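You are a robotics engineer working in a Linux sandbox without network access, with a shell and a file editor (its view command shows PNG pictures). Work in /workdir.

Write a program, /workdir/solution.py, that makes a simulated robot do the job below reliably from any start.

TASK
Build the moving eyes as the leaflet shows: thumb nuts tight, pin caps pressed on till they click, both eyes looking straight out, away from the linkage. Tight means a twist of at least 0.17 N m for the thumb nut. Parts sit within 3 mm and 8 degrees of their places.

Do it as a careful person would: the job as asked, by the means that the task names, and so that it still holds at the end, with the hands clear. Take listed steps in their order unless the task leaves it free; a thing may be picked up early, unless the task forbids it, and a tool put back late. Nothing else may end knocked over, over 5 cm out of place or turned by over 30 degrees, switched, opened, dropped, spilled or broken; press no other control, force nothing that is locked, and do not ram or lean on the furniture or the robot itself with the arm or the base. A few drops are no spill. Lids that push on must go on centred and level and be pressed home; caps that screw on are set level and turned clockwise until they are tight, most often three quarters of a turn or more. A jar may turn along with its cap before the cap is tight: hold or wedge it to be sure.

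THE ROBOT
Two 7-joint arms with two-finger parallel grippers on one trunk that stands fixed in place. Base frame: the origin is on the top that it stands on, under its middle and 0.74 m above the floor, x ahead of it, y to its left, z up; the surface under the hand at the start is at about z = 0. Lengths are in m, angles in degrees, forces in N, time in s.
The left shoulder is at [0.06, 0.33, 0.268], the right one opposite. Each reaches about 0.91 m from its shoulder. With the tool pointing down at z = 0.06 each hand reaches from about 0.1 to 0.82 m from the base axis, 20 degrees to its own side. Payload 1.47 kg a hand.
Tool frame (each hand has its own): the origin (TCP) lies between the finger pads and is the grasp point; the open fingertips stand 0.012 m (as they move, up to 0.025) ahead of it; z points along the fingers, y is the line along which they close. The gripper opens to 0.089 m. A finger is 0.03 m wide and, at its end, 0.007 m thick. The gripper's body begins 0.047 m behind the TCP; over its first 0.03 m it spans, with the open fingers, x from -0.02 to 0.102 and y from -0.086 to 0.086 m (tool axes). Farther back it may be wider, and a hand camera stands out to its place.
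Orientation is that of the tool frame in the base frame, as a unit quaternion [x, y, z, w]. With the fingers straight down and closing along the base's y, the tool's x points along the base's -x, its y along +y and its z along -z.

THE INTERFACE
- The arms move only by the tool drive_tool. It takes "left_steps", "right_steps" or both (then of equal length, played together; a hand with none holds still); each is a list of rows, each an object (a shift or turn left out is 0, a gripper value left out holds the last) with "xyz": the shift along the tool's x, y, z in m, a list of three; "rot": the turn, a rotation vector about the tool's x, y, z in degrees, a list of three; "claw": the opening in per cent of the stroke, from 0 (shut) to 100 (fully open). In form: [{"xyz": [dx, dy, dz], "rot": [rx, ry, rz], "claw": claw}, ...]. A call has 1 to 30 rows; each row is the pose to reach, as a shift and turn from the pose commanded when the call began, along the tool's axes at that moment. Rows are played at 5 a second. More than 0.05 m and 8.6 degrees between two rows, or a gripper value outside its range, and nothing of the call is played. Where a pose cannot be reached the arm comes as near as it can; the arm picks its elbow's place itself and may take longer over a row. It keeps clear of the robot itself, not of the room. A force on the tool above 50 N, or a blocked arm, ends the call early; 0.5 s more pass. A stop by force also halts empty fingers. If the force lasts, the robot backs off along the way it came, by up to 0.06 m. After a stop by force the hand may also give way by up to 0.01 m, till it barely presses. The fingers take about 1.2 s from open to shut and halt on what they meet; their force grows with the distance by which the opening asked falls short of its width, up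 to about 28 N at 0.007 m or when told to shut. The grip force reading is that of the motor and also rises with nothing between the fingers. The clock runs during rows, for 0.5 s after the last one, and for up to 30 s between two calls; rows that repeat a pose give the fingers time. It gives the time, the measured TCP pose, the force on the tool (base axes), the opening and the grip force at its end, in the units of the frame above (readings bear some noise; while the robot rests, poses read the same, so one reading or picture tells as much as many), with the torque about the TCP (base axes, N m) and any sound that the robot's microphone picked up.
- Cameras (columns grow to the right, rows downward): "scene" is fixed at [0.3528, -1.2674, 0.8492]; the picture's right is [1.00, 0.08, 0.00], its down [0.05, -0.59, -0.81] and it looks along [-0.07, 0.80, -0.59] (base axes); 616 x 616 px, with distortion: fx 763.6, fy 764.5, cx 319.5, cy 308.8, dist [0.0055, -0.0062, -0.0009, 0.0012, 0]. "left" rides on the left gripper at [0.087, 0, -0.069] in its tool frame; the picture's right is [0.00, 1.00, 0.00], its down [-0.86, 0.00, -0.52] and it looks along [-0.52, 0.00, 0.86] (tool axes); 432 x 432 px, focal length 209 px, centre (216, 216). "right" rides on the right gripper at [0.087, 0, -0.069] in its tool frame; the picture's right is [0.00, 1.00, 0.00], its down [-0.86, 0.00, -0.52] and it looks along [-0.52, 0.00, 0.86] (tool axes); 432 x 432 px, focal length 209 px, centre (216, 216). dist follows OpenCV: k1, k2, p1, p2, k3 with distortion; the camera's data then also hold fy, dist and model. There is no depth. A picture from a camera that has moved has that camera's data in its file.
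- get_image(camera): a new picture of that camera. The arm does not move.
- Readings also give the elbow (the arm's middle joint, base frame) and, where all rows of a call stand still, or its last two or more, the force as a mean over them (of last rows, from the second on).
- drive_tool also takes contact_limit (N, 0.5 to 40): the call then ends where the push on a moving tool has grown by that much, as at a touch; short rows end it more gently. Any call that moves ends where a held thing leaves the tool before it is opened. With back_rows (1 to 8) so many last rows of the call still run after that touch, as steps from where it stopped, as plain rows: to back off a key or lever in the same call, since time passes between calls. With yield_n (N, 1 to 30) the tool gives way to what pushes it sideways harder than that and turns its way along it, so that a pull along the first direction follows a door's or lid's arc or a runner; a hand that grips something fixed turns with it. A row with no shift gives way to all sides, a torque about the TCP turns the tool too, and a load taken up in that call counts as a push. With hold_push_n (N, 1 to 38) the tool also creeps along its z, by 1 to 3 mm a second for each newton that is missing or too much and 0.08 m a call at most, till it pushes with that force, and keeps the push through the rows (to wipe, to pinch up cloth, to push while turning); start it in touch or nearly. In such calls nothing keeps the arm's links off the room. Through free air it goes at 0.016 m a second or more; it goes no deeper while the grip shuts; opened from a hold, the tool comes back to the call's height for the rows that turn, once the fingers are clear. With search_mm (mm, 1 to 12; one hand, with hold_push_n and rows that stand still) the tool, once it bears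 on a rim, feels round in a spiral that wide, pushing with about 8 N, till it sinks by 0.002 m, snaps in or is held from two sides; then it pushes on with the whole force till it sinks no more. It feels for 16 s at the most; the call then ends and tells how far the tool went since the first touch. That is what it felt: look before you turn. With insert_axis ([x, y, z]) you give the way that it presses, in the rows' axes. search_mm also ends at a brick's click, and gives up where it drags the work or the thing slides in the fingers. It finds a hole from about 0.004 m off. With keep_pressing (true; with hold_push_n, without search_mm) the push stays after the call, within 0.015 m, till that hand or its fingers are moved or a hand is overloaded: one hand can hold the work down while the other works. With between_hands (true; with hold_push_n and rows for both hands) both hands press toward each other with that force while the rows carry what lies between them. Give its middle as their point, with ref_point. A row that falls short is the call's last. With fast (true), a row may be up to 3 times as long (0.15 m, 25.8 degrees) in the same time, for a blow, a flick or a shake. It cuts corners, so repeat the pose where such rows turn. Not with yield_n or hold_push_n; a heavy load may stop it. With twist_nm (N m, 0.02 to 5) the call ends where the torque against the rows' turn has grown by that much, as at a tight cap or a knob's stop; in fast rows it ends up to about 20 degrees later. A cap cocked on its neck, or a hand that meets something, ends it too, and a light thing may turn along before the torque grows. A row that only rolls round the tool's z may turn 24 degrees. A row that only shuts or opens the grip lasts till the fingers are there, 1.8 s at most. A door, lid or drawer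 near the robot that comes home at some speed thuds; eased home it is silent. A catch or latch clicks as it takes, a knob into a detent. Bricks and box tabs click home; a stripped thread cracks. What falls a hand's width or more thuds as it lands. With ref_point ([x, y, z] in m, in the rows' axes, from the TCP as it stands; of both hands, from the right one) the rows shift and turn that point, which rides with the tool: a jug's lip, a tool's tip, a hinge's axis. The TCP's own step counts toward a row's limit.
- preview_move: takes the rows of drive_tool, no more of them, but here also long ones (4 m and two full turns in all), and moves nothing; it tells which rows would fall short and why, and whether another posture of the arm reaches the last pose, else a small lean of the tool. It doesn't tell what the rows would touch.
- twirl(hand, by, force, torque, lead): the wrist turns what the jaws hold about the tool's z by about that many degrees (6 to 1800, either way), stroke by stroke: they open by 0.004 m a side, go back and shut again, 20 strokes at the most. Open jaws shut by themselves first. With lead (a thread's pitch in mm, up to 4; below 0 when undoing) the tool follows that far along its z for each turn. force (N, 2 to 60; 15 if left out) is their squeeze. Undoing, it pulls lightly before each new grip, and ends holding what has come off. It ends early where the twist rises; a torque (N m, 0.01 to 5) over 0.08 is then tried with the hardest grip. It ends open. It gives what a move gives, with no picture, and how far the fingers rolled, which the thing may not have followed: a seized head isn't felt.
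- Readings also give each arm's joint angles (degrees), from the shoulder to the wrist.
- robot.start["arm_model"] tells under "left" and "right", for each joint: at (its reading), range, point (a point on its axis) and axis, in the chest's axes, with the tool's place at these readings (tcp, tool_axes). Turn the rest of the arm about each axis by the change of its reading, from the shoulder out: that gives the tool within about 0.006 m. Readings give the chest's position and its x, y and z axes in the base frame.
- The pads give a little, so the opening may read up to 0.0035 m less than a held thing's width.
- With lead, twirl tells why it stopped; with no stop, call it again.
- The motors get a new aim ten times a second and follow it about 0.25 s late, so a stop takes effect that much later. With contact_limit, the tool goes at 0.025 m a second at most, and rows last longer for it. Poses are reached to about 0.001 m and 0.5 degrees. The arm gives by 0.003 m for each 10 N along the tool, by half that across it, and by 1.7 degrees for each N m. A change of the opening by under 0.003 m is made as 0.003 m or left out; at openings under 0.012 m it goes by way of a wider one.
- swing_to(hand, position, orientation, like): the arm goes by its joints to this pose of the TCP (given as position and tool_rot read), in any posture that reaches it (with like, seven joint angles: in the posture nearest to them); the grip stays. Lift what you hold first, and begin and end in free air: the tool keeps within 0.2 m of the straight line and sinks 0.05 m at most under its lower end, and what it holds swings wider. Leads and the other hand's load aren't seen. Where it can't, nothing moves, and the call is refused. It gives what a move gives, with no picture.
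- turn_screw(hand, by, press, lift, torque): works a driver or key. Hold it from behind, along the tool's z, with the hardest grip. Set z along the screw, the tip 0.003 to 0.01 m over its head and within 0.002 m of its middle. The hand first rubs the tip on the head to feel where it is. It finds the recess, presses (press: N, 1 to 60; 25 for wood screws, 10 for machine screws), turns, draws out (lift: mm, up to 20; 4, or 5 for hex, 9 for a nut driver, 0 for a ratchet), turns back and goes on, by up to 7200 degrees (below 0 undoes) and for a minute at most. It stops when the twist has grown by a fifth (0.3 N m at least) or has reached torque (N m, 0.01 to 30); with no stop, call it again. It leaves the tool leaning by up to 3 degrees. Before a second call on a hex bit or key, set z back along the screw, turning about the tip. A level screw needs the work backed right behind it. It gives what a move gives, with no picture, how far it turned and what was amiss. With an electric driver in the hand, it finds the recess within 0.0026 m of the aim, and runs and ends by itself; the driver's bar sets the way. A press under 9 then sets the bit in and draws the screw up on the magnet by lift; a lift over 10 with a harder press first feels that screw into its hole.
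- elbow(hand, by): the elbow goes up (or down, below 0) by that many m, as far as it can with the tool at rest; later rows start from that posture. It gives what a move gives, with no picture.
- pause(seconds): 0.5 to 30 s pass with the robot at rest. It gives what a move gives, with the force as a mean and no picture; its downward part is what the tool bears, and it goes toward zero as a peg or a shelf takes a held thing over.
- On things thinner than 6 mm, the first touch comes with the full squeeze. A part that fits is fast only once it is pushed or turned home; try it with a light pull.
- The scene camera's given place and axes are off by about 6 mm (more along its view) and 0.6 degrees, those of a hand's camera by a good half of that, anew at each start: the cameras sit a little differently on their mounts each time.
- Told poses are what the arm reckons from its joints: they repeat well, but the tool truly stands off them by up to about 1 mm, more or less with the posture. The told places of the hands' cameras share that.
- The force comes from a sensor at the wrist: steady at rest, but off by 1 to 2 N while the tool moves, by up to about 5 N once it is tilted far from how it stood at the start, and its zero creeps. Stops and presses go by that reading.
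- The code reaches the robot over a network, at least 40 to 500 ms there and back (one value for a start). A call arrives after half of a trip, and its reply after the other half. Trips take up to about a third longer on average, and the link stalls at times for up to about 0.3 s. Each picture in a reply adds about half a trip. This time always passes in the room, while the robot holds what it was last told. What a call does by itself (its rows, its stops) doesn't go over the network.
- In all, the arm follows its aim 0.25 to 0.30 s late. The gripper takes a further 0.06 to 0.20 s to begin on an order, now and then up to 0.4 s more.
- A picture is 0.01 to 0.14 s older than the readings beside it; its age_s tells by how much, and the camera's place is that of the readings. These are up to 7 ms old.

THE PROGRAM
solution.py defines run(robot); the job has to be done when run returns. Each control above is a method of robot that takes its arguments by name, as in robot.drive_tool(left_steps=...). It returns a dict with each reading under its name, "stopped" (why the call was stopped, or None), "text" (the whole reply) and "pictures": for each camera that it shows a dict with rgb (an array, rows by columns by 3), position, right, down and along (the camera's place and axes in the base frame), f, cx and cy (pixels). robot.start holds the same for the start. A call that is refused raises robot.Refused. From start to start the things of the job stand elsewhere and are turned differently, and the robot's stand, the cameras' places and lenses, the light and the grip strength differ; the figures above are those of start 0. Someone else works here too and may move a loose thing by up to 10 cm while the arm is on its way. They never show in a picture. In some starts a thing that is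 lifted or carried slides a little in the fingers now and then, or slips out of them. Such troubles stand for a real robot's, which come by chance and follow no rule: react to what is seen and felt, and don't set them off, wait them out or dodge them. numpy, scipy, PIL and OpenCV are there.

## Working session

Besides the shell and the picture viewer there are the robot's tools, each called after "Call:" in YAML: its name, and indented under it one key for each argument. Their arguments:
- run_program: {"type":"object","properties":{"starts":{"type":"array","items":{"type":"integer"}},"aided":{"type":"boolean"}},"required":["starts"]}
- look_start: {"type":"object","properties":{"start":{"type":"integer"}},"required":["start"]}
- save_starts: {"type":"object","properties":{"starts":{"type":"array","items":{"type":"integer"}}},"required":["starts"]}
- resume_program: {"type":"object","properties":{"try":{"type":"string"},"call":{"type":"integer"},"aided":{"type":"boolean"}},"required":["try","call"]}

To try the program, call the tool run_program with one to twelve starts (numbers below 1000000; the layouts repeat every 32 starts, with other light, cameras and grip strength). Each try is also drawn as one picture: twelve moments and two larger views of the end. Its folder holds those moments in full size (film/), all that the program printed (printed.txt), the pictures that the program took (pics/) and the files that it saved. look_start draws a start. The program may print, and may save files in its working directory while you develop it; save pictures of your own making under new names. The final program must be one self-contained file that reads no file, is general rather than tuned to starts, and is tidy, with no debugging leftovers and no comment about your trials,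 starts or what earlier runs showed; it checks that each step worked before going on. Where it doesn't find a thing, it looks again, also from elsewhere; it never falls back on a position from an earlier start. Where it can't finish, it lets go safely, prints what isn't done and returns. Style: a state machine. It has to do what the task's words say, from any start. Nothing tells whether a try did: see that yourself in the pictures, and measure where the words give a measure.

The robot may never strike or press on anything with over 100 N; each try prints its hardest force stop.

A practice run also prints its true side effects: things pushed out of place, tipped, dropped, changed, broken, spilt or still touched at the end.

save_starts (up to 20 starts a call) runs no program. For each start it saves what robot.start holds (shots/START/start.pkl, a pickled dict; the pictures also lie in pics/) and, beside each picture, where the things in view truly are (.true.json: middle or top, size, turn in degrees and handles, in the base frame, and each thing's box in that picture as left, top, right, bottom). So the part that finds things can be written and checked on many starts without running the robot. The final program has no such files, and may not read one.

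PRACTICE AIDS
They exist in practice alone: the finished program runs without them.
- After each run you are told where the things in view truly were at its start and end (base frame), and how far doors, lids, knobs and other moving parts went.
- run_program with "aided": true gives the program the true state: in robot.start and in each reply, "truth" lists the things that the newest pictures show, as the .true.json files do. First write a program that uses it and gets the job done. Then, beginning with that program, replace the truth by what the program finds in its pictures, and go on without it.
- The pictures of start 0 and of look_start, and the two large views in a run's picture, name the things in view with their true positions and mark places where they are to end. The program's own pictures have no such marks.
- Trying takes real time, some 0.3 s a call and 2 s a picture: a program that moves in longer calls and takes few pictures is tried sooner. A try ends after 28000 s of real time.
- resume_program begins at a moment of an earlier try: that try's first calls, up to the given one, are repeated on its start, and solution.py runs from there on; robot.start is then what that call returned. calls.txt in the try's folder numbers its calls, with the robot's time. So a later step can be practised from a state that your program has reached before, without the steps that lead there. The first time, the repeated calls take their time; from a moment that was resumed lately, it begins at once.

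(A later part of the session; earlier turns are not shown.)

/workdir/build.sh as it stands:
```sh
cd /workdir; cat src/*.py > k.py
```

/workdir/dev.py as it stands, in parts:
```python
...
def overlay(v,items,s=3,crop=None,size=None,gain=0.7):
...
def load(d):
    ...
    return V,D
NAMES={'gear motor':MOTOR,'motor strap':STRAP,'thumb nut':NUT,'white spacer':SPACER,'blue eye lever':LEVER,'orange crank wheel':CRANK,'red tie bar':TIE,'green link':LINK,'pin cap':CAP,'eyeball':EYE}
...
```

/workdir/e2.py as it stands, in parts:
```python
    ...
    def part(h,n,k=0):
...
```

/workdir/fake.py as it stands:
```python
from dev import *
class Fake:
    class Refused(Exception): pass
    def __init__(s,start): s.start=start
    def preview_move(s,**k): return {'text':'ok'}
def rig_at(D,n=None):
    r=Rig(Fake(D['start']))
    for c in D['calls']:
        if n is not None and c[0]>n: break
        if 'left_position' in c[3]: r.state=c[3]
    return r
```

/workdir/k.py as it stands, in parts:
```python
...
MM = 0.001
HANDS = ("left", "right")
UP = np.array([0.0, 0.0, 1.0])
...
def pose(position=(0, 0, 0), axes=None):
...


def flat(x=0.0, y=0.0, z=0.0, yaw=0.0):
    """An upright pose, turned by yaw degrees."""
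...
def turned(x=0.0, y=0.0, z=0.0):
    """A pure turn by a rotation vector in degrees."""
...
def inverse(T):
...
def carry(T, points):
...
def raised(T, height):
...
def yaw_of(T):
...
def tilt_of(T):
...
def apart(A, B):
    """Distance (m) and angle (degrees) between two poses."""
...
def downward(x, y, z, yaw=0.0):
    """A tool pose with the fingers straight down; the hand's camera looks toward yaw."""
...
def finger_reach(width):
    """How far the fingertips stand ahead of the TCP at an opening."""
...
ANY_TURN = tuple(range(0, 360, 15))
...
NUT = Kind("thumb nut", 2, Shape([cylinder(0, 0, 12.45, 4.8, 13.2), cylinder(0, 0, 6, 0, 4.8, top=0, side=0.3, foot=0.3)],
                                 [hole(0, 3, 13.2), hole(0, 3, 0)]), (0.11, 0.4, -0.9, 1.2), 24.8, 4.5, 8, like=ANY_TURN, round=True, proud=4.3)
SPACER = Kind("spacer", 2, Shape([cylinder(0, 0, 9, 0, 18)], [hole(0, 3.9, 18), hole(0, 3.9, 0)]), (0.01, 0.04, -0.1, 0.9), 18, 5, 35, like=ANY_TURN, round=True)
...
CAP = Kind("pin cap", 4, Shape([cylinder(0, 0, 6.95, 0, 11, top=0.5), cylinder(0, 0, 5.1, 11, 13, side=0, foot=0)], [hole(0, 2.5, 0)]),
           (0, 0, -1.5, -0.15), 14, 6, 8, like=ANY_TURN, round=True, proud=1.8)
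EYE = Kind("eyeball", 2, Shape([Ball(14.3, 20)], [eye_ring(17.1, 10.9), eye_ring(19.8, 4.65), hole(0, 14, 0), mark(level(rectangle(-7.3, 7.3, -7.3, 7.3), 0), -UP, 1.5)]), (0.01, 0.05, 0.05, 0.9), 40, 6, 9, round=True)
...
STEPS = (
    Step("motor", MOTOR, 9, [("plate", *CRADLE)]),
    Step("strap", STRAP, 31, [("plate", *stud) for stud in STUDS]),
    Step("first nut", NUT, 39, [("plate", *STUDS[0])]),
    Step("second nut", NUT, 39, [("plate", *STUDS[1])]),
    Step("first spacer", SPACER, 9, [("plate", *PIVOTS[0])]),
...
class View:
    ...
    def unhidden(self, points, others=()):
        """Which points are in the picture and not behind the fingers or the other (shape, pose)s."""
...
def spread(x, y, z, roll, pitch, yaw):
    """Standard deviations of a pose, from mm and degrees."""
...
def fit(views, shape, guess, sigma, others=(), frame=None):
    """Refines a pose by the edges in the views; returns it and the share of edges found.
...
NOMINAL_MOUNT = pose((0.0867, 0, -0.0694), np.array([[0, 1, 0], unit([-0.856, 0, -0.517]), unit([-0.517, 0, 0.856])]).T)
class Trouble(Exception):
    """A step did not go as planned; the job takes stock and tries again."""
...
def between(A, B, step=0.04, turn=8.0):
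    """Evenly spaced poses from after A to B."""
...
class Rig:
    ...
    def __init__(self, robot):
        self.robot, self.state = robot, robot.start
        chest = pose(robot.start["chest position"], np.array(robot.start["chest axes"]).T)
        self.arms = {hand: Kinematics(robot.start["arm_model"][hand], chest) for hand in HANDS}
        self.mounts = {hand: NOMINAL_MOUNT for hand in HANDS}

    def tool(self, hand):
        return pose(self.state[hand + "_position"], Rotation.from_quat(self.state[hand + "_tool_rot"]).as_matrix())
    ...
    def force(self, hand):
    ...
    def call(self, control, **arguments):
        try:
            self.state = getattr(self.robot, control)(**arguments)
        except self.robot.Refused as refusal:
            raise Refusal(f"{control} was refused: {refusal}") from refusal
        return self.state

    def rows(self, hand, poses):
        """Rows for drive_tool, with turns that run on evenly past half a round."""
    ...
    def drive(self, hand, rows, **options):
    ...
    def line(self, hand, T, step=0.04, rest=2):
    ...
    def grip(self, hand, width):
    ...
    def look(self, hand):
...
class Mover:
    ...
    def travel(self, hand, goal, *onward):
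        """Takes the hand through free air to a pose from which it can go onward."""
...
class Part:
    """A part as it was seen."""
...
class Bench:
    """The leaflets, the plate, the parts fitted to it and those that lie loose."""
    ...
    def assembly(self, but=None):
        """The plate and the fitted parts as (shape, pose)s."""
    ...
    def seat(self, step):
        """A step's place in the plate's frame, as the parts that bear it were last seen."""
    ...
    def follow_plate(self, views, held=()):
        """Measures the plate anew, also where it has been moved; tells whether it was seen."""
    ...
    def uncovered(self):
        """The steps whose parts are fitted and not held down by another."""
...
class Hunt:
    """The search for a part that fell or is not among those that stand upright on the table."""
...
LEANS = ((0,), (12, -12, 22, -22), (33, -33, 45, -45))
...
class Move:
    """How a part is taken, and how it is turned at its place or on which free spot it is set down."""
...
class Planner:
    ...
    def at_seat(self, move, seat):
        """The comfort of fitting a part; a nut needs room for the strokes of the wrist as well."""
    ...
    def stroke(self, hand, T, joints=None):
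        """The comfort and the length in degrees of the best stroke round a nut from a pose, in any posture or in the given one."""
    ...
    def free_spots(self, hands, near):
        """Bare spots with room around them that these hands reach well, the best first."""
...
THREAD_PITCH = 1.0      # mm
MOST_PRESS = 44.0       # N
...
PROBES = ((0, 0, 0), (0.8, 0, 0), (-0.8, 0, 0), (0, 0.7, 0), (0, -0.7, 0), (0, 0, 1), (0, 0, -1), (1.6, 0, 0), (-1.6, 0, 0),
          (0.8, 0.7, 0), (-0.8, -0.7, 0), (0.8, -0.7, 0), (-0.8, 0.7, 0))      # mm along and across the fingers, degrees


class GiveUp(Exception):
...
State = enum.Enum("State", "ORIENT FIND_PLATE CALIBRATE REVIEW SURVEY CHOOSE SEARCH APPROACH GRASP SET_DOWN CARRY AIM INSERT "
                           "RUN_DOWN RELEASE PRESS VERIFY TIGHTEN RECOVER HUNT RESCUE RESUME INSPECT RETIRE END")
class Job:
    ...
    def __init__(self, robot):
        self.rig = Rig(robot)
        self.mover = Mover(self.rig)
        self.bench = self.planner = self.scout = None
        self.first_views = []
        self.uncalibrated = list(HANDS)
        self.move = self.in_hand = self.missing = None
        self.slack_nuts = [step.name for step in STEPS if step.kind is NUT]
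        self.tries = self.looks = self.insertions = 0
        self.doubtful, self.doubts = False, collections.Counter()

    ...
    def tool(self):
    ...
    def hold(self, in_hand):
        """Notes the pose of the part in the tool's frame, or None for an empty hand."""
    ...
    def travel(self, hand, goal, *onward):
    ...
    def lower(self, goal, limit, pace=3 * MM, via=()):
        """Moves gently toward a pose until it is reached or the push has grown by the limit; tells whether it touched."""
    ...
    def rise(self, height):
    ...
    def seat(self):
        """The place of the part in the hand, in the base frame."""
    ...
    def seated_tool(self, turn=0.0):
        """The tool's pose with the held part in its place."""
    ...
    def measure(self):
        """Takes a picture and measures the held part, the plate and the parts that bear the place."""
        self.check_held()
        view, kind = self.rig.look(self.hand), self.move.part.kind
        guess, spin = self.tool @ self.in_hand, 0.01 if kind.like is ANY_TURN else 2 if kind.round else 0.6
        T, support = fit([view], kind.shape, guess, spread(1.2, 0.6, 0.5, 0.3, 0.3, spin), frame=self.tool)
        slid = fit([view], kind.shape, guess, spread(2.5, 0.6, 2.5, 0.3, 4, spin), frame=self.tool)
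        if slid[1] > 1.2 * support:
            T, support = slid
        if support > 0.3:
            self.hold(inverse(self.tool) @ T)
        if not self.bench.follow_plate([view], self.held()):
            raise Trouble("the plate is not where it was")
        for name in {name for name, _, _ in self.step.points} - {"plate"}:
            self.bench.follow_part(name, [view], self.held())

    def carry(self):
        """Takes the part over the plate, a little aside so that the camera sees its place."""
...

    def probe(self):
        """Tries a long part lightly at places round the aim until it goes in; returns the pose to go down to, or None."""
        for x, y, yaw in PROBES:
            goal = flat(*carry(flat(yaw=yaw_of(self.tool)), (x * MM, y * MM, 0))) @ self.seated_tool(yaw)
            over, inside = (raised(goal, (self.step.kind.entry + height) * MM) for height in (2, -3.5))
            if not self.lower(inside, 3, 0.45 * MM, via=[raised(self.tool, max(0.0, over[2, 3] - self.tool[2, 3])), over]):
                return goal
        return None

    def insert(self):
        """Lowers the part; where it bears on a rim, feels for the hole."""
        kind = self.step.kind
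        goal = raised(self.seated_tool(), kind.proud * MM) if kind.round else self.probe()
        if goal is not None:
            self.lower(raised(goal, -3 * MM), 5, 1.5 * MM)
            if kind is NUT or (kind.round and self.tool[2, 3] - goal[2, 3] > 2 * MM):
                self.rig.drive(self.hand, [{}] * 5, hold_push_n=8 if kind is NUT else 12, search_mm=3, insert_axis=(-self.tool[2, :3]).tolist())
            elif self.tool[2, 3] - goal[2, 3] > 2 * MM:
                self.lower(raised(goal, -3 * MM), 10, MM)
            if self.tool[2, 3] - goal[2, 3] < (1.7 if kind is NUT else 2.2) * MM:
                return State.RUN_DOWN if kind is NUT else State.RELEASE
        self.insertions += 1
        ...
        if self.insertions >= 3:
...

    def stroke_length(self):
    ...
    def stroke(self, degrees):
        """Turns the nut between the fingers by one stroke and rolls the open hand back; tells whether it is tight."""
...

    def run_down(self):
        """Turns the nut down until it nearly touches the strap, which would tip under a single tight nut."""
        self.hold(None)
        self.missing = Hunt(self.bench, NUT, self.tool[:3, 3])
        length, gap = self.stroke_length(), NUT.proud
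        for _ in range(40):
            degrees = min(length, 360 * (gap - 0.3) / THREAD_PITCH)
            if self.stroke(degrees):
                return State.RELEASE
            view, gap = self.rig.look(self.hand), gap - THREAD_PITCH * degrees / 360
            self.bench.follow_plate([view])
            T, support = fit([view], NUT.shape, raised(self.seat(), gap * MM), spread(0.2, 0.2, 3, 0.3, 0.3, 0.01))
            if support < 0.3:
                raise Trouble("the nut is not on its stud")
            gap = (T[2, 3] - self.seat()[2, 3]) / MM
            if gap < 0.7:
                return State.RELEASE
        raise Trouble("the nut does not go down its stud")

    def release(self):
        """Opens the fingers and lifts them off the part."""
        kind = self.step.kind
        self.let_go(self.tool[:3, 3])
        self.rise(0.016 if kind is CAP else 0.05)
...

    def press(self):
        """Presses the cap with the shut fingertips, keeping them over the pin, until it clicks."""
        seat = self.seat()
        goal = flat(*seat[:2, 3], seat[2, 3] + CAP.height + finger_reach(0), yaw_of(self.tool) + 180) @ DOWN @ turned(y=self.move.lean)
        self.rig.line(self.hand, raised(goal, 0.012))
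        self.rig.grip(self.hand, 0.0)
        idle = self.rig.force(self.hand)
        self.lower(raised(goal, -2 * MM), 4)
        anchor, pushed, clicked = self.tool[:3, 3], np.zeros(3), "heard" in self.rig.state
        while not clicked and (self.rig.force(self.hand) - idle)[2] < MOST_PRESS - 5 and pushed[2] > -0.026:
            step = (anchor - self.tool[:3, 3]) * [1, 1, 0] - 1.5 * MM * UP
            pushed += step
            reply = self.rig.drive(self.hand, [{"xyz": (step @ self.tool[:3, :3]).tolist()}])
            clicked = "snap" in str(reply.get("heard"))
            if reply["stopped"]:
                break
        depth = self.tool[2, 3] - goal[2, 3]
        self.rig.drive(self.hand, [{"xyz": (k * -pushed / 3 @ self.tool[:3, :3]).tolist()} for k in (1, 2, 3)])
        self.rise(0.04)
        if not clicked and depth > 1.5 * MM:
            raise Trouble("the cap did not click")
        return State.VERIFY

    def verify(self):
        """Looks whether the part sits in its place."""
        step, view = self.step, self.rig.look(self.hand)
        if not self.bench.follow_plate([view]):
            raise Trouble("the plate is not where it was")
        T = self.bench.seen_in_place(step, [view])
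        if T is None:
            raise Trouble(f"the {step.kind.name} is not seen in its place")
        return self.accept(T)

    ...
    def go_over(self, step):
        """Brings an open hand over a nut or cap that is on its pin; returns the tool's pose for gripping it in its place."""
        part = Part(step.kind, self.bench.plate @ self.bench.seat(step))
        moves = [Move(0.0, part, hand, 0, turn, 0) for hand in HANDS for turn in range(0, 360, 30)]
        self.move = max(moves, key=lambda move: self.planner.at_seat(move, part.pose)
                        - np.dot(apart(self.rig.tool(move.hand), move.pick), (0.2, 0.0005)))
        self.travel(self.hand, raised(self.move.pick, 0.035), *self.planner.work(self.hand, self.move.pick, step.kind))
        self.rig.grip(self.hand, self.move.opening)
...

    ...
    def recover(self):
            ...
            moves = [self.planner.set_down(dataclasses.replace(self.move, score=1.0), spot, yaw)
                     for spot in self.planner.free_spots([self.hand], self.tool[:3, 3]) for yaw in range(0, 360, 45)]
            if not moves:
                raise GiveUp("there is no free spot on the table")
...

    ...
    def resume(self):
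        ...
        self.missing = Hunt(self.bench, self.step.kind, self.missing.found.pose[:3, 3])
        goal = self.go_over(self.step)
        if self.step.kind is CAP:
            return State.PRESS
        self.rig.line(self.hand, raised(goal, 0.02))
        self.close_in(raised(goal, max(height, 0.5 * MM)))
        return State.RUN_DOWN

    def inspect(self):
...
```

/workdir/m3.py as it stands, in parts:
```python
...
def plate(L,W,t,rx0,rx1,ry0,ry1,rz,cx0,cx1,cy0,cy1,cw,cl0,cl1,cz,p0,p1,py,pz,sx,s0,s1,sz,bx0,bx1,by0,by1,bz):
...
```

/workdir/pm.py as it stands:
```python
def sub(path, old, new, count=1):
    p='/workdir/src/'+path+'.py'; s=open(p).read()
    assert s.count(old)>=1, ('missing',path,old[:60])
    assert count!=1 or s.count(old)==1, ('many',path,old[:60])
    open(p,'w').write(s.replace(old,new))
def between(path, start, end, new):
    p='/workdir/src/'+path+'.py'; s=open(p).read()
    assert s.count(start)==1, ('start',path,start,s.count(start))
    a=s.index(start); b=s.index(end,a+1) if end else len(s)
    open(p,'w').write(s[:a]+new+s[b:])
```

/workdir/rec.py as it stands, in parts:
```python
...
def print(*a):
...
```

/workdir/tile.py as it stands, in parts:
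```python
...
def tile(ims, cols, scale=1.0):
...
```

```bash
cd /workdir && cat runs/028_start20/printed.txt | head -30; python3 ev.py 028_start20 '^16:' | cut -c1-150 | head -14; python3 - <<'EOF'
from dev import *
V,D=load('runs/028_start20')
seen=set()
for e in D['events']:
    if e['tag'].startswith('16:hunt'):
        m=e['snap']['missing']; 
        if m and m[3]: print(e['views'],m[3][0][:3,3],'mid in plate',carry(inverse(e['snap']['plate'])@m[3][0],EYE.middle)*1000,tilt_of(m[3][0]),m[3][1])
I=[v.index for v in V if v.tag.startswith('16:hunt')][:3]; print(I)
print([t for t in V[I[0]].truth if t['name'] in('eyeball','eye drive plate')])
e=[e for e in D['events'] if e['tag'].startswith('16:hunt')][0]; s=e['snap']
cv2.imwrite('tmp/a.png',tile([overlay(V[i],[(EYE.shape,s['missing'][3][0])],s=1.3) for i in I],3,1))
EOF
cat d27.py
```

```text
motor, grasp: the part slipped out of the left hand
second nut, grasp: the thumb nut is not where it was
The second nut is tight.
The first nut is tight.
crank, insert: the crank wheel does not go down
tie bar, carry: the left hand has no way to [0.479 0.312 0.1  ]
tie bar, set_down: the left hand has no way to [0.4   0.41  0.067]
tie bar, set_down: the left hand has no way to [0.54  0.37  0.067]
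tie bar, set_down: the left hand has no way to [0.44  0.27  0.068]
tie bar, set_down: the left hand has no way to [0.4   0.33  0.067]
tie bar, set_down: the left hand has no way to [0.46  0.37  0.067]
crank's cap, carry: the right hand has no way to [ 0.223 -0.177  0.134]
second eye, carry: the part slipped out of the left hand
second eye, rescue: the fallen eyeball cannot be taken hold of
second eye, rescue: the fallen eyeball cannot be taken hold of
second eye, rescue: the fallen eyeball cannot be taken hold of
second eye, rescue: the fallen eyeball cannot be taken hold of
Giving up: too many tries have failed.
Not done: second eye.
real 2547s robot 2590s calls 1448 pics 280
16:choose n888-888 v169-169 real0 cpu0 dt0 l turn180 lean0 hold0 st0 sc0.95 [ 0.419 -0.004]  
16:approach n888-893 v169-170 real3 cpu0 dt7 
16:choose n893-893 v170-170 real0 cpu0 dt0 l turn180 lean0 hold0 st0 sc0.93 [ 0.419 -0.003]  
16:approach n893-896 v170-171 real2 cpu0 dt3 
16:grasp n896-901 v171-172 real5 cpu0 dt10 
16:carry n901-903 v172-172 real4 cpu0 dt3 Trouble('the part slipped out of the left hand')
16:recover n903-905 v172-173 real1 cpu0 dt1 
16:choose n905-905 v173-173 real0 cpu0 dt0 l turn180 lean0 hold0 st0 sc0.93 [ 0.418 -0.003]  
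16:hunt n905-918 v173-176 real24 cpu13 dt21 
16:choose n918-918 v176-176 real0 cpu0 dt0 l turn180 lean0 hold0 st0 sc0.93 [ 0.418 -0.003]  
16:hunt n918-932 v176-179 real23 cpu5 dt33 
16:choose n932-932 v179-179 real0 cpu0 dt0 l turn180 lean0 hold0 st0 sc0.93 [ 0.418 -0.003]  
16:hunt n932-936 v179-180 real5 cpu0 dt8 
16:choose n936-936 v180-180 real0 cpu0 dt0 l turn180 lean0 hold0 st0 sc0.93 [ 0.418 -0.003]  
176 [ 0.204 -0.13   0.014] mid in plate [ 0.545 15.76  28.687] 32.9333340649117 0.4221509727430198
179 [ 0.204 -0.13   0.014] mid in plate [-0.145 16.014 28.517] 32.9333340649117 0.4221509727430198
180 [ 0.204 -0.13   0.014] mid in plate [ 0.846 15.143 28.742] 32.9333340649117 0.4221509727430198
181 [ 0.204 -0.13   0.014] mid in plate [ 0.877 15.205 28.521] 32.9333340649117 0.4221509727430198
182 [ 0.204 -0.13   0.014] mid in plate [ 0.032 15.845 28.518] 32.9333340649117 0.4221509727430198
183 [ 0.204 -0.13   0.014] mid in plate [ 0.716 14.188 28.434] 32.9333340649117 0.4221509727430198
184 [ 0.204 -0.13   0.014] mid in plate [ 2.134 15.    28.514] 32.9333340649117 0.4221509727430198
184 [ 0.204 -0.13   0.014] mid in plate [ 2.134 15.    28.514] 32.9333340649117 0.4221509727430198
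191 [ 0.209 -0.127  0.02 ] mid in plate [ 1.343 14.885 26.592] 64.89238856209087 0.3553702832724644
194 [ 0.209 -0.127  0.02 ] mid in plate [ 0.267 14.983 26.725] 64.89238856209087 0.3553702832724644
195 [ 0.209 -0.127  0.02 ] mid in plate [ 0.817 14.435 26.833] 64.89238856209087 0.3553702832724644
196 [ 0.209 -0.127  0.02 ] mid in plate [ 0.817 14.435 26.833] 64.89238856209087 0.3553702832724644
197 [ 0.209 -0.127  0.02 ] mid in plate [ 0.843 14.415 26.789] 64.89238856209087 0.3553702832724644
198 [ 0.209 -0.127  0.02 ] mid in plate [ 0.446 14.405 26.701] 64.89238856209087 0.3553702832724644
199 [ 0.209 -0.127  0.02 ] mid in plate [ 0.861 14.227 26.776] 64.89238856209087 0.3553702832724644
200 [ 0.209 -0.127  0.02 ] mid in plate [ 0.861 14.227 26.776] 64.89238856209087 0.3553702832724644
201 [ 0.209 -0.127  0.02 ] mid in plate [ 1.087 14.373 26.791] 64.89238856209087 0.3553702832724644
202 [ 0.209 -0.127  0.02 ] mid in plate [ 2.946 14.633 26.581] 64.89238856209087 0.3553702832724644
204 [ 0.209 -0.127  0.02 ] mid in plate [ 2.946 14.633 26.581] 64.89238856209087 0.3553702832724644
211 [ 0.204 -0.129  0.013] mid in plate [-0.108 16.668 27.161] 32.249292729229595 0.40708379559882324
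214 [ 0.204 -0.129  0.013] mid in plate [ 0.939 15.496 27.292] 32.249292729229595 0.40708379559882324
217 [ 0.204 -0.129  0.013] mid in plate [-0.029 13.956 27.581] 32.249292729229595 0.40708379559882324
220 [ 0.204 -0.129  0.013] mid in plate [-0.114 15.371 27.366] 32.249292729229595 0.40708379559882324
221 [ 0.204 -0.129  0.013] mid in plate [-0.282 14.947 26.79 ] 32.249292729229595 0.40708379559882324
222 [ 0.204 -0.129  0.013] mid in plate [ 0.042 15.327 27.613] 32.249292729229595 0.40708379559882324
223 [ 0.204 -0.129  0.013] mid in plate [ 1.616 15.939 26.987] 32.249292729229595 0.40708379559882324
223 [ 0.204 -0.129  0.013] mid in plate [ 1.616 15.939 26.987] 32.249292729229595 0.40708379559882324
269 [ 0.198 -0.147  0.022] mid in plate [-3.999 16.674 26.057] 76.89700674701626 0.38801355351253575
272 [ 0.198 -0.147  0.022] mid in plate [-2.861 15.729 26.037] 76.89700674701626 0.38801355351253575
275 [ 0.198 -0.147  0.022] mid in plate [-2.167 15.955 25.99 ] 76.89700674701626 0.38801355351253575
276 [ 0.198 -0.147  0.022] mid in plate [-3.542 16.76  26.316] 76.89700674701626 0.38801355351253575
277 [ 0.198 -0.147  0.022] mid in plate [-3.781 15.458 25.858] 76.89700674701626 0.38801355351253575
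278 [ 0.198 -0.147  0.022] mid in plate [-2.535 15.912 25.73 ] 76.89700674701626 0.38801355351253575
279 [ 0.198 -0.147  0.022] mid in plate [-3.584 16.425 26.071] 76.89700674701626 0.38801355351253575
280 [ 0.198 -0.147  0.022] mid in plate [-3.18  16.468 25.792] 76.89700674701626 0.38801355351253575
280 [ 0.198 -0.147  0.022] mid in plate [-3.18  16.468 25.792] 76.89700674701626 0.38801355351253575
[173, 174, 175]
[{'name': 'eye drive plate', 'centre': [0.181, -0.13, 0.024], 'size': [0.225, 0.173, 0.047], 'yaw': -104.0, 'tilt': 0, 'foot_top_z': [0.0, 0.047]}, {'name': 'eyeball', 'centre': [0.198, -0.133, 0.026], 'size': [0.04, 0.04, 0.034], 'yaw': -6.0, 'tilt': 0, 'foot_top_z': [0.009, 0.043]}, {'name': 'eyeball', 'centre': [0.144, -0.046, 0.054], 'size': [0.04, 0.04, 0.034], 'yaw': -108.0, 'tilt': 0, 'foot_top_z': [0.037, 0.07]}]
from fake import *
import sys,re
np.set_printoptions(precision=3,suppress=True)
KN={k.name:k for k in KINDS}
def bench_at(D,s):
    rig=rig_at(D); mv=Mover(rig); X=D['extra']
    b=Bench(X['floor'],X['tints'],[np.zeros(3)]+[a.shoulder for a in rig.arms.values()])
    b.relief.clear=np.unpackbits(X['clear'])[:b.relief.clear.size].reshape(b.relief.clear.shape)>0; b.relief.bare=X['bare']; b.gaps=X['gaps']; b.room=b.fixtures(); mv.room=b.room
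    b.plate=s['plate']; b.loose=[Part(KN[n],T,m,r) for n,T,m,r in s['loose']]; b.fitted={k:Part([x for x in STEPS if x.name==k][0].kind,T) for k,T in s['fitted'].items()}
    return b,mv,Planner(mv,b)
def desc(m):
    if m is None: return None
    G=m.spot@m.grasp; x=carry(inverse(m.pick),carry(m.part.pose,m.part.kind.middle))
    return f"score {m.score:.2f} {m.hand} w{m.width*1e3:.0f} lean {180-tilt_of(m.pick):.0f}->{180-tilt_of(G):.0f} tilt->{tilt_of(m.spot):.0f} fall {carry(m.spot,m.part.kind.shape.corners)[:,2].min()*1e3:.1f} com {x*1e3}"
if __name__=='__main__':
    D=pickle.load(open('runs/021_start12/log.pkl','rb')); s=[e for e in D['events'] if e['tag']=='4:choose'][0]['snap']
    b,mv,pl=bench_at(D,s); spot=pl.free_spots(HANDS,b.plate[:3,3])[0]; print(spot)
    for kind,R in ((EYE,turned(y=144)),(EYE,turned(y=170)),(NUT,turned(y=180))) if len(sys.argv)>1 else ((SPACER,turned(y=90)),(CAP,turned(y=90)),(CAP,turned(y=180)),(NUT,turned(y=90)),(NUT,turned(y=180)),(NUT,turned(y=37)),(CRANK,turned(y=90)),(CRANK,turned(y=150)),(EYE,turned(y=144)),(EYE,turned(y=90)),
                   (LEVER,turned(x=90)),(LEVER,turned(x=180)@turned(y=8)),(TIE,turned(x=90)),(TIE,turned(x=117)),(LINK,turned(x=90)),(STRAP,turned(x=90)),(MOTOR,turned(x=90)),(MOTOR,turned(x=140))):
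        T=flat(*spot[:2],-carry(R,kind.shape.corners)[:,2].min(),40)@R; t0=time.time()
        print(kind.name,round(tilt_of(T)),desc(plan_rescue(pl,Part(kind,T))),f'{time.time()-t0:.0f}s')
```

View /workdir/tmp/a.png

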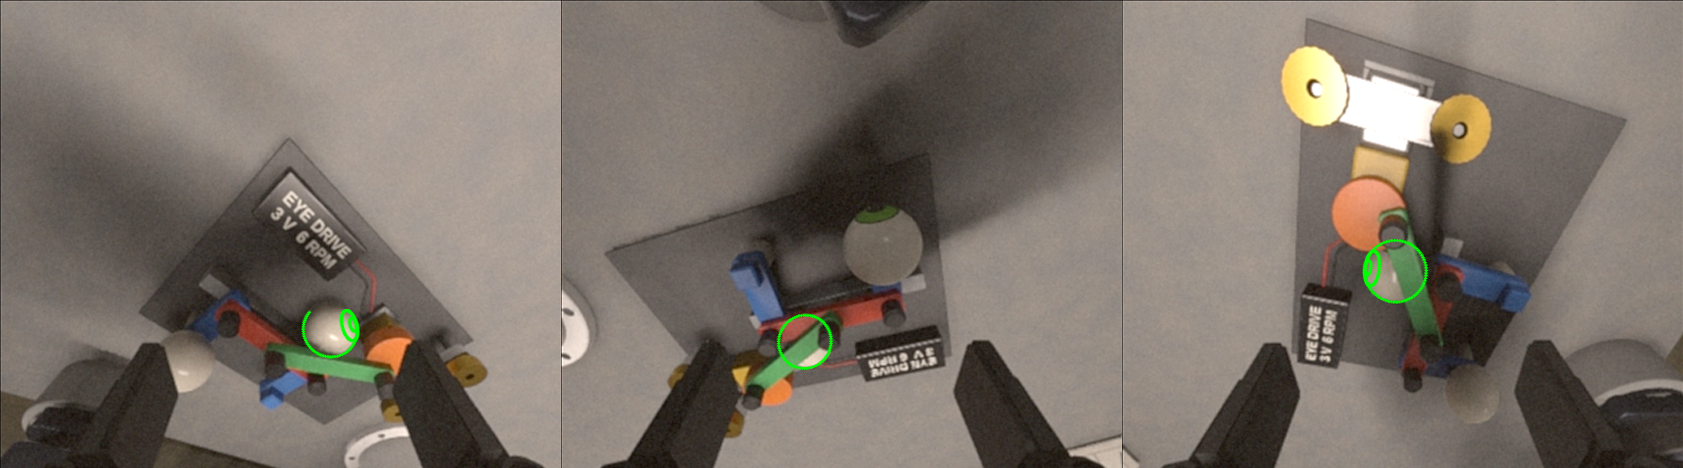

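```bash
cd /workdir && cat > p_.py <<'EOF'
from pm import *
sub('g_rig','''        self.mounts = {hand: NOMINAL_MOUNT for hand in HANDS}
''','''        self.mounts = {hand: NOMINAL_MOUNT for hand in HANDS}
        self.clicks = 0
''')
sub('g_rig','''from refusal
        return self.state
''','''from refusal
        self.clicks += "snap" in str(self.state.get("heard"))
        return self.state
''')
sub('m_job','''          (0.8, 0.7, 0), (-0.8, -0.7, 0), (0.8, -0.7, 0), (-0.8, 0.7, 0))      # mm along and across the fingers, degrees
''','''          (0.8, 0.7, 0), (-0.8, -0.7, 0), (0.8, -0.7, 0), (-0.8, 0.7, 0))      # mm along and across the fingers, degrees
SLIDES = (*itertools.product((0, -3, 3), (0, 3, 6)), (-6, 0), (6, 0))          # mm along the tool's x and z
''')
sub('m_job','''        self.tries = self.looks = self.insertions = 0
''','''        self.tries = self.looks = self.insertions = self.presses = 0
        self.nut_gap = NUT.proud
''')
between('m_job','''        guess, spin = self.tool @ self.in_hand, 0.01''','''        if support > 0.3:
            self.hold(inverse''','''        guess, spin = self.tool @ self.in_hand, 0.01 if kind.like is ANY_TURN else 2 if kind.round else 0.6
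        fits = [fit([view], kind.shape, guess, spread(1.2, 0.6, 0.5, 0.3, 0.3, spin), frame=self.tool)]
        for x, z in SLIDES:
            slid = self.tool @ flat(x * MM, 0, z * MM) @ self.in_hand
            T, support = fit([view], kind.shape, slid, spread(2, 0.6, 2, 0.3, 3, spin), frame=self.tool)
            if T[2, 3] < guess[2, 3] + 1.5 * MM:
                fits.append((T, support / (1.12 if self.insertions else 1.4)))
        T, support = max(fits, key=lambda result: result[1])
''')
between('m_job','''    def probe(self):''','''    def insert(self):''','''    def probe(self):
        """Tries a long part lightly at places round the aim until it goes in; returns the pose to go down to, or None.

        A part that touches early has slid down in the fingers, along the line of sight, where the camera tells it least.
        """
        entry = self.step.kind.entry * MM
        for x, y, yaw in PROBES:
            goal = flat(*carry(flat(yaw=yaw_of(self.tool)), (x * MM, y * MM, 0))) @ self.seated_tool(yaw)
            over, inside = raised(goal, entry + 2 * MM), raised(goal, entry - 3.5 * MM)
            if not self.lower(inside, 3, 0.45 * MM, via=[raised(self.tool, max(0.0, over[2, 3] - self.tool[2, 3])), over]):
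                return goal
            early = self.tool[2, 3] - goal[2, 3] - entry
            if early > 1.8 * MM:
                sight = self.in_hand[:3, 3] - self.rig.mounts[self.hand][:3, 3]
                self.hold(pose(sight * early / -(self.tool[2, :3] @ sight)) @ self.in_hand)
                break
        return None

''')
sub('m_job','''            if self.tool[2, 3] - goal[2, 3] < (1.7 if kind is NUT else 2.2) * MM:
                return State.RUN_DOWN''','''            if self.tool[2, 3] - goal[2, 3] < (1.2 if kind is NUT else 2.2) * MM:
                self.nut_gap = NUT.proud
                return State.RUN_DOWN''')
between('m_job','''    def run_down(self):''','''    def release(self):''','''    def run_down(self):
        """Turns the nut down until it nearly touches the strap, which would tip under a single tight nut.

        The gap is reckoned from the turns, as long as the pictures roughly agree.
        """
        self.hold(None)
        self.missing = Hunt(self.bench, NUT, self.tool[:3, 3])
        length = self.stroke_length()
        for _ in range(40):
            degrees = min(length, 360 * (self.nut_gap - 0.4) / THREAD_PITCH)
            if self.nut_gap < 0.7 or self.stroke(degrees):
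                return State.RELEASE
            self.nut_gap -= THREAD_PITCH * degrees / 360
            view = self.rig.look(self.hand)
            self.bench.follow_plate([view])
            T, support = fit([view], NUT.shape, raised(self.seat(), self.nut_gap * MM), spread(0.5, 0.5, 3, 0.3, 0.3, 0.01))
            if support < 0.3:
                raise Trouble("the nut is not on its stud")
            seen = (T[2, 3] - self.seat()[2, 3]) / MM
            self.nut_gap = np.clip(self.nut_gap, seen - 2.2, seen + 1.2)
        raise Trouble("the nut does not go down its stud")

''')
between('m_job','''    def press(self):''','''    def verify(self):''','''    def press(self):
        """Presses the cap with the shut fingertips, keeping them over the pin, until it clicks."""
        if self.rig.clicks:
            self.rise(0.04)
            return State.VERIFY
        if self.move.lean or self.presses:
            self.go_over(self.step)
        top, lean = raised(self.seat(), CAP.height)[:3, 3], self.move.lean
        goal = downward(*top, yaw_of(self.tool) + 180) @ turned(y=lean) @ flat(0.014 * np.sign(lean), 0, -finger_reach(0))
        self.rig.line(self.hand, raised(goal, 0.012))
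        self.rig.grip(self.hand, 0.0)
        idle = self.rig.force(self.hand)
        self.lower(raised(goal, -2 * MM), 4)
        anchor, pushed = self.tool[:3, 3], np.zeros(3)
        while not self.rig.clicks and (self.rig.force(self.hand) - idle)[2] < MOST_PRESS - 5 and pushed[2] > -0.026:
            step = (anchor - self.tool[:3, 3]) * [1, 1, 0] - 1.5 * MM * UP
            pushed += step
            if self.rig.drive(self.hand, [{"xyz": (step @ self.tool[:3, :3]).tolist()}])["stopped"]:
                break
        depth = self.tool[2, 3] - goal[2, 3]
        self.rig.drive(self.hand, [{"xyz": (k * -pushed / 3 @ self.tool[:3, :3]).tolist()} for k in (1, 2, 3)])
        self.rise(0.04)
        self.presses += 1
        if self.rig.clicks or (self.presses > 2 and abs(depth) < 1.5 * MM):
            return State.VERIFY
        self.planner.failures.append((self.hand, self.move.pick))
        if abs(depth) > 4 * MM or self.presses > 2:
            raise Trouble("the cap did not click")
        return State.PRESS

''')
sub('m_job','''        self.insertions = 0
        self.back_off''','''        self.insertions = self.presses = self.rig.clicks = 0
        self.back_off''')
between('m_job','''        moves = [Move(0.0, part, hand, 0, turn, 0)''','''        self.travel(self.hand, raised(self.move.pick, 0.035)''','''        moves = []
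        for leans in LEANS[:2]:
            for move in itertools.starmap(Move, itertools.product([0.0], [part], HANDS, [0], range(0, 360, 30), leans)):
                way = np.dot(apart(self.rig.tool(move.hand), move.pick), (0.3, 0.001))
                moves.append(dataclasses.replace(move, score=self.planner.at_seat(move, part.pose) * (1 - way)))
            self.move = max(moves, key=lambda move: move.score)
            if self.move.score > 0.02:
                break
''')
sub('m_job','''        goal = self.go_over(self.step)
        if self.step.kind is CAP:
            return State.PRESS
        self.rig.line''','''        if self.step.kind is CAP:
            self.presses, self.rig.clicks = max(self.presses, 1), 0
            return State.PRESS
        goal = self.go_over(self.step)
        self.nut_gap = np.clip(self.nut_gap, height / MM - 1.5, height / MM + 1.2)
        self.rig.line''')
sub('m_job','''                     for spot in self.planner.free_spots([self.hand], self.tool[:3, 3]) for yaw in range(0, 360, 45)]
''','''                     for spot in self.planner.free_spots([self.hand], self.tool[:3, 3]) for yaw in range(0, 360, 45)]
''')
sub('d_models','proud=4.3','proud=5.8')
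EOF
python3 p_.py; cat > d58.py <<'EOF'
import pickle,glob,numpy as np,sys
from k import *
out=[]
for d in sorted(sum((glob.glob('runs/'+p+'*') for p in sys.argv[1:]),[])):
    D=pickle.load(open(d+'/log.pkl','rb'))
    for e in D['events']:
        if e['tag'] in('2:insert','3:insert'):
            s=e['snap']; h=s['move']['hand']; C=[c for c in D['calls'] if e['n0']<c[0]<=e['n']]
            z=lambda c:(c[3][h+'_position'][2]-s['in_hand'][2,3]-s['plate'][2,3])*1000-39
            print(d[5:],e['tag'],e['out'][6:],[round(z(c),1) for c in C[:2]],(C[1][3]['stopped'] or '')[25:140])
EOF
python3 d58.py 024 028
```

```text
024_start1 2:insert RUN_DOWN [np.float64(6.3), np.float64(1.9)] and): it sank and bears again, or is held from two sides; the commanded pose is now the measured one
024_start1 3:insert RUN_DOWN [np.float64(6.2), np.float64(0.9)] and): it sank and bears again, or is held from two sides; the commanded pose is now the measured one
024_start13 2:insert RUN_DOWN [np.float64(6.2), np.float64(4.8)] and): it sank and bears again, or is held from two sides; the commanded pose is now the measured one
024_start13 3:insert RUN_DOWN [np.float64(6.4), np.float64(3.8)] nd): it sank and bears again, or is held from two sides; the commanded pose is now the measured one
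024_start14 2:insert RUN_DOWN [np.float64(5.4), np.float64(5.0)] nd): it sank and bears again, or is held from two sides; the commanded pose is now the measured one
024_start14 3:insert RUN_DOWN [np.float64(6.9), np.float64(3.8)] and): it sank and bears again, or is held from two sides; the commanded pose is now the measured one
024_start16 2:insert RUN_DOWN [np.float64(6.0), np.float64(3.2)] nd): it sank and bears again, or is held from two sides; the commanded pose is now the measured one
024_start16 3:insert RUN_DOWN [np.float64(6.1), np.float64(-0.6)] and): it sank and bears again, or is held from two sides; the commanded pose is now the measured one
024_start19 2:insert RUN_DOWN [np.float64(6.1), np.float64(5.0)] and): it sank and bears again, or is held from two sides; the commanded pose is now the measured one
024_start19 3:insert RUN_DOWN [np.float64(5.9), np.float64(4.7)] and): it sank and bears again, or is held from two sides; the commanded pose is now the measured one
024_start22 2:insert RUN_DOWN [np.float64(5.2), np.float64(2.9)] nd): it sank and bears again, or is held from two sides; the commanded pose is now the measured one
024_start22 3:insert RUN_DOWN [np.float64(5.9), np.float64(4.5)] and): it sank and bears again, or is held from two sides; the commanded pose is now the measured one
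024_start23 2:insert RUN_DOWN [np.float64(5.6), np.float64(1.6)] 
024_start23 3:insert RUN_DOWN [np.float64(5.5), np.float64(4.4)] and): it sank and bears again, or is held from two sides; the commanded pose is now the measured one
024_start24 2:insert RUN_DOWN [np.float64(6.2), np.float64(5.2)] nd): it sank and bears again, or is held from two sides; the commanded pose is now the measured one
024_start24 3:insert RUN_DOWN [np.float64(5.7), np.float64(4.6)] and): it sank and bears again, or is held from two sides; the commanded pose is now the measured one
024_start25 2:insert RUN_DOWN [np.float64(5.8), np.float64(2.1)] and): it sank and bears again, or is held from two sides; the commanded pose is now the measured one
024_start25 3:insert RUN_DOWN [np.float64(5.4), np.float64(2.5)] and): it sank and bears again, or is held from two sides; the commanded pose is now the measured one
024_start5 2:insert RUN_DOWN [np.float64(5.9), np.float64(4.5)] and): it sank and bears again, or is held from two sides; the commanded pose is now the measured one
024_start5 3:insert RUN_DOWN [np.float64(7.6), np.float64(5.6)] and): it sank and bears again, or is held from two sides; the commanded pose is now the measured one
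028_start0 2:insert RUN_DOWN [np.float64(5.7), np.float64(5.2)] and): it sank and bears again, or is held from two sides; the commanded pose is now the measured one
028_start0 3:insert RUN_DOWN [np.float64(5.7), np.float64(4.3)] and): it sank and bears again, or is held from two sides; the commanded pose is now the measured one
028_start16 2:insert RUN_DOWN [np.float64(5.9), np.float64(4.7)] nd): it sank and bears again, or is held from two sides; the commanded pose is now the measured one
028_start20 2:insert RUN_DOWN [np.float64(5.9), np.float64(4.8)] nd): it sank and bears again, or is held from two sides; the commanded pose is now the measured one
028_start20 3:insert RUN_DOWN [np.float64(5.6), np.float64(5.1)] and): it sank and bears again, or is held from two sides; the commanded pose is now the measured one
028_start22 2:insert RUN_DOWN [np.float64(7.0), np.float64(5.0)] and): it sank and bears again, or is held from two sides; the commanded pose is now the measured one
028_start22 3:insert RUN_DOWN [np.float64(4.6), np.float64(4.0)] nd): it sank and bears again, or is held from two sides; the commanded pose is now the measured one
028_start26 2:insert RUN_DOWN [np.float64(6.1), np.float64(5.6)] and): it sank and bears again, or is held from two sides; the commanded pose is now the measured one
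028_start26 3:insert CARRY [np.float64(6.4), np.float64(6.1)] and): it sank and bears again, or is held from two sides; the commanded pose is now the measured one
028_start26 3:insert RUN_DOWN [np.float64(5.9), np.float64(5.9)] and): it sank and bears again, or is held from two sides; the commanded pose is now the measured one
028_start27 2:insert RUN_DOWN [np.float64(6.5), np.float64(4.0)] and): it sank and bears again, or is held from two sides; the commanded pose is now the measured one
028_start27 3:insert RUN_DOWN [np.float64(6.6), np.float64(3.3)] nd): it sank and bears again, or is held from two sides; the commanded pose is now the measured one
028_start28 2:insert RUN_DOWN [np.float64(6.2), np.float64(0.3)] nd): it sank and bears again, or is held from two sides; the commanded pose is now the measured one
028_start28 3:insert RUN_DOWN [np.float64(6.0), np.float64(-1.5)] and): it sank and bears again, or is held from two sides; the commanded pose is now the measured one
028_start29 2:insert RUN_DOWN [np.float64(6.7), np.float64(5.9)] and): it sank and bears again, or is held from two sides; the commanded pose is now the measured one
028_start29 3:insert RUN_DOWN [np.float64(5.8), np.float64(5.1)] nd): it sank and bears again, or is held from two sides; the commanded pose is now the measured one
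028_start31 2:insert RUN_DOWN [np.float64(5.8), np.float64(3.2)] and): it sank and bears again, or is held from two sides; the commanded pose is now the measured one
028_start31 3:insert RUN_DOWN [np.float64(5.4), np.float64(-1.2)] and): it sank and bears again, or is held from two sides; the commanded pose is now the measured one
028_start5 2:insert RUN_DOWN [np.float64(5.6), np.float64(4.4)] and): it sank and bears again, or is held from two sides; the commanded pose is now the measured one
028_start5 3:insert RUN_DOWN [np.float64(5.7), np.float64(3.5)] 
```

```bash
cd /workdir && sed -i 's/< (1.2 if kind is NUT else 2.2) \* MM/< (0.4 if kind is NUT else 2.2) * MM/' src/m_job.py && sh build.sh && cat > d59.py <<'EOF'
from d27 import *
from dev import *
res=collections.defaultdict(list)
for d in sorted(glob.glob('runs/024*')+glob.glob('runs/028*')):
    V,D=load(d); v0=0; n=0
    for e in D['events']:
        views=V[v0:e['views']]; v0=e['views']
        if len(views)==3 and ('inspect' in e['tag'] or 'hunt' in e['tag']) and e['snap']['fitted']:
            s=e['snap']
            if np.linalg.norm(np.mean([v.tool[:2,3] for v in views],0)-s['plate'][:2,3])>0.09: continue
            n+=1
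            if n>5: continue
            b=Bench(D['extra']['floor'],D['extra']['tints'],[]); b.plate=s['plate']
            allf={k:Part([x for x in STEPS if x.name==k][0].kind,T) for k,T in s['fitted'].items()}
            b.fitted=allf; unc=b.uncovered(); nxt=[st for st in STEPS if st.name not in allf][:1]
            for st in unc+nxt:
                b.fitted={k:p for k,p in allf.items() if k!=st.name}
                seat=b.plate@b.seat(st); k=st.kind
                there=any(NAMES.get(t['name']) is k and np.linalg.norm(np.array(t['centre'][:2])-seat[:2,3])<0.008 and t['foot_top_z'][0]>seat[2,3]-0.004 for v in views for t in v.truth or [])
                T,sup=fit(views,k.shape,raised(seat,k.proud/2*MM),spread(1.5,1.5,0.3+k.proud,0.3,0.3,0.01 if k.like is ANY_TURN else 4),b.assembly())
                res[k.name,there or st in unc].append(round(sup,2))
for k in sorted(res): print(k,sorted(map(float,res[k])))
EOF
python3 d59.py
```

```text
('crank wheel', False) [0.28, 0.31, 0.35]
('crank wheel', True) [0.84, 0.85]
('eye lever', False) [0.18, 0.26, 0.27, 0.27, 0.27, 0.28, 0.32]
('eye lever', True) [0.66, 0.68, 0.69, 0.69, 0.69, 0.7, 0.73, 0.73, 0.74, 0.75, 0.78, 0.79, 0.8, 0.81, 0.82, 0.85]
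('eyeball', False) [0.19, 0.3]
('eyeball', True) [0.52, 0.53, 0.61, 0.61, 0.65, 0.65, 0.68, 0.68, 0.69, 0.7, 0.7, 0.7, 0.72, 0.72, 0.75, 0.76, 0.77, 0.78, 0.78, 0.81]
('gear motor', True) [0.71, 0.72, 0.78, 0.79]
('motor strap', False) [0.22, 0.23, 0.24, 0.26]
('motor strap', True) [0.59, 0.76, 0.79, 0.79]
('pin cap', False) [0.37]
('pin cap', True) [0.36, 0.58, 0.59, 0.62, 0.62, 0.63, 0.63, 0.64, 0.65, 0.65, 0.66, 0.66, 0.66, 0.68, 0.68, 0.68, 0.69, 0.69, 0.69, 0.69, 0.7, 0.7, 0.71, 0.71, 0.71, 0.72, 0.73, 0.74, 0.74, 0.74, 0.74, 0.74, 0.75, 0.75, 0.75, 0.76, 0.76, 0.76, 0.77, 0.77, 0.77, 0.78, 0.78, 0.78, 0.78, 0.78, 0.78, 0.78, 0.79, 0.79, 0.8, 0.8, 0.8, 0.81, 0.81, 0.81, 0.82, 0.83, 0.83, 0.85, 0.86, 0.87, 0.9]
('spacer', False) [0.22]
('spacer', True) [0.63, 0.66, 0.67, 0.67, 0.69, 0.85, 0.85, 0.86, 0.87]
('thumb nut', False) [0.16, 0.16, 0.17, 0.18, 0.19, 0.22, 0.23, 0.23, 0.25, 0.27]
('thumb nut', True) [0.36, 0.45, 0.53, 0.55, 0.57, 0.58, 0.61, 0.62, 0.62, 0.64, 0.65, 0.69, 0.72, 0.72, 0.72, 0.72, 0.73, 0.74, 0.74, 0.74, 0.75, 0.75, 0.76, 0.76, 0.76, 0.76, 0.76, 0.77, 0.78, 0.78, 0.79, 0.79, 0.8, 0.8, 0.8, 0.8, 0.81, 0.81, 0.81, 0.82, 0.82, 0.82, 0.83, 0.83, 0.84, 0.84, 0.85, 0.85, 0.86, 0.86, 0.86, 0.86, 0.86, 0.87, 0.87, 0.87, 0.87, 0.87, 0.87, 0.88, 0.88, 0.88, 0.89, 0.89, 0.89, 0.91]
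('tie bar', False) [0.3, 0.32]
```

```bash
cd /workdir && cat > d60.py <<'EOF'
from d27 import *
from dev import *
res=collections.defaultdict(list)
for d in sorted(glob.glob('runs/024*')+glob.glob('runs/028*')):
    V,D=load(d); v0=0; n=0
    for e in D['events']:
        views=V[v0:e['views']]; v0=e['views']
        if 'verify' in e['tag'] and views:
            s=e['snap']; i=int(e['tag'].split(':')[0])
            b=Bench(D['extra']['floor'],D['extra']['tints'],[]); b.plate=s['plate']
            allf={k:Part([x for x in STEPS if x.name==k][0].kind,T) for k,T in s['fitted'].items()}
            for st in STEPS[i:i+2]:
                b.fitted={k:p for k,p in allf.items() if k!=st.name}
                seat=b.plate@b.seat(st); k=st.kind
                if not views[0].unhidden(seat[None,:3,3]+UP*k.height).all(): continue
                T,sup=fit(views,k.shape,seat,spread(1.5,1.5,0.3,0.3,0.3,0.01 if k.like is ANY_TURN else 4),b.assembly())
                res[k.name,st is STEPS[i]].append(round(sup,2))
for k in sorted(res): x=sorted(map(float,res[k])); print(k,len(x),x[:7] if k[1] else x[-7:])
EOF
python3 d60.py
```

```text
('crank wheel', False) 10 [0.25, 0.25, 0.25, 0.26, 0.26, 0.28, 0.28]
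('crank wheel', True) 14 [0.7, 0.71, 0.73, 0.73, 0.75, 0.75, 0.76]
('eye lever', False) 27 [0.24, 0.24, 0.24, 0.26, 0.27, 0.27, 0.28]
('eye lever', True) 32 [0.61, 0.67, 0.68, 0.68, 0.69, 0.7, 0.71]
('eyeball', False) 15 [0.21, 0.23, 0.24, 0.24, 0.3, 0.32, 0.42]
('eyeball', True) 21 [0.64, 0.64, 0.67, 0.71, 0.71, 0.71, 0.75]
('gear motor', True) 21 [0.7, 0.7, 0.73, 0.73, 0.73, 0.73, 0.74]
('link', False) 9 [0.22, 0.22, 0.23, 0.24, 0.24, 0.26, 0.28]
('link', True) 13 [0.8, 0.82, 0.83, 0.84, 0.85, 0.86, 0.88]
('motor strap', False) 21 [0.32, 0.33, 0.35, 0.36, 0.36, 0.37, 0.41]
('motor strap', True) 21 [0.69, 0.7, 0.72, 0.72, 0.75, 0.76, 0.76]
('pin cap', False) 42 [0.39, 0.4, 0.41, 0.41, 0.44, 0.47, 0.47]
('pin cap', True) 48 [0.34, 0.39, 0.46, 0.5, 0.54, 0.55, 0.59]
('spacer', False) 15 [0.17, 0.18, 0.18, 0.2, 0.21, 0.22, 0.23]
('spacer', True) 34 [0.62, 0.66, 0.67, 0.75, 0.75, 0.76, 0.78]
('thumb nut', False) 40 [0.3, 0.31, 0.34, 0.35, 0.41, 0.44, 0.45]
('thumb nut', True) 38 [0.62, 0.64, 0.66, 0.66, 0.7, 0.75, 0.75]
('tie bar', False) 14 [0.36, 0.36, 0.37, 0.37, 0.37, 0.38, 0.41]
('tie bar', True) 14 [0.77, 0.78, 0.79, 0.81, 0.82, 0.83, 0.85]
```

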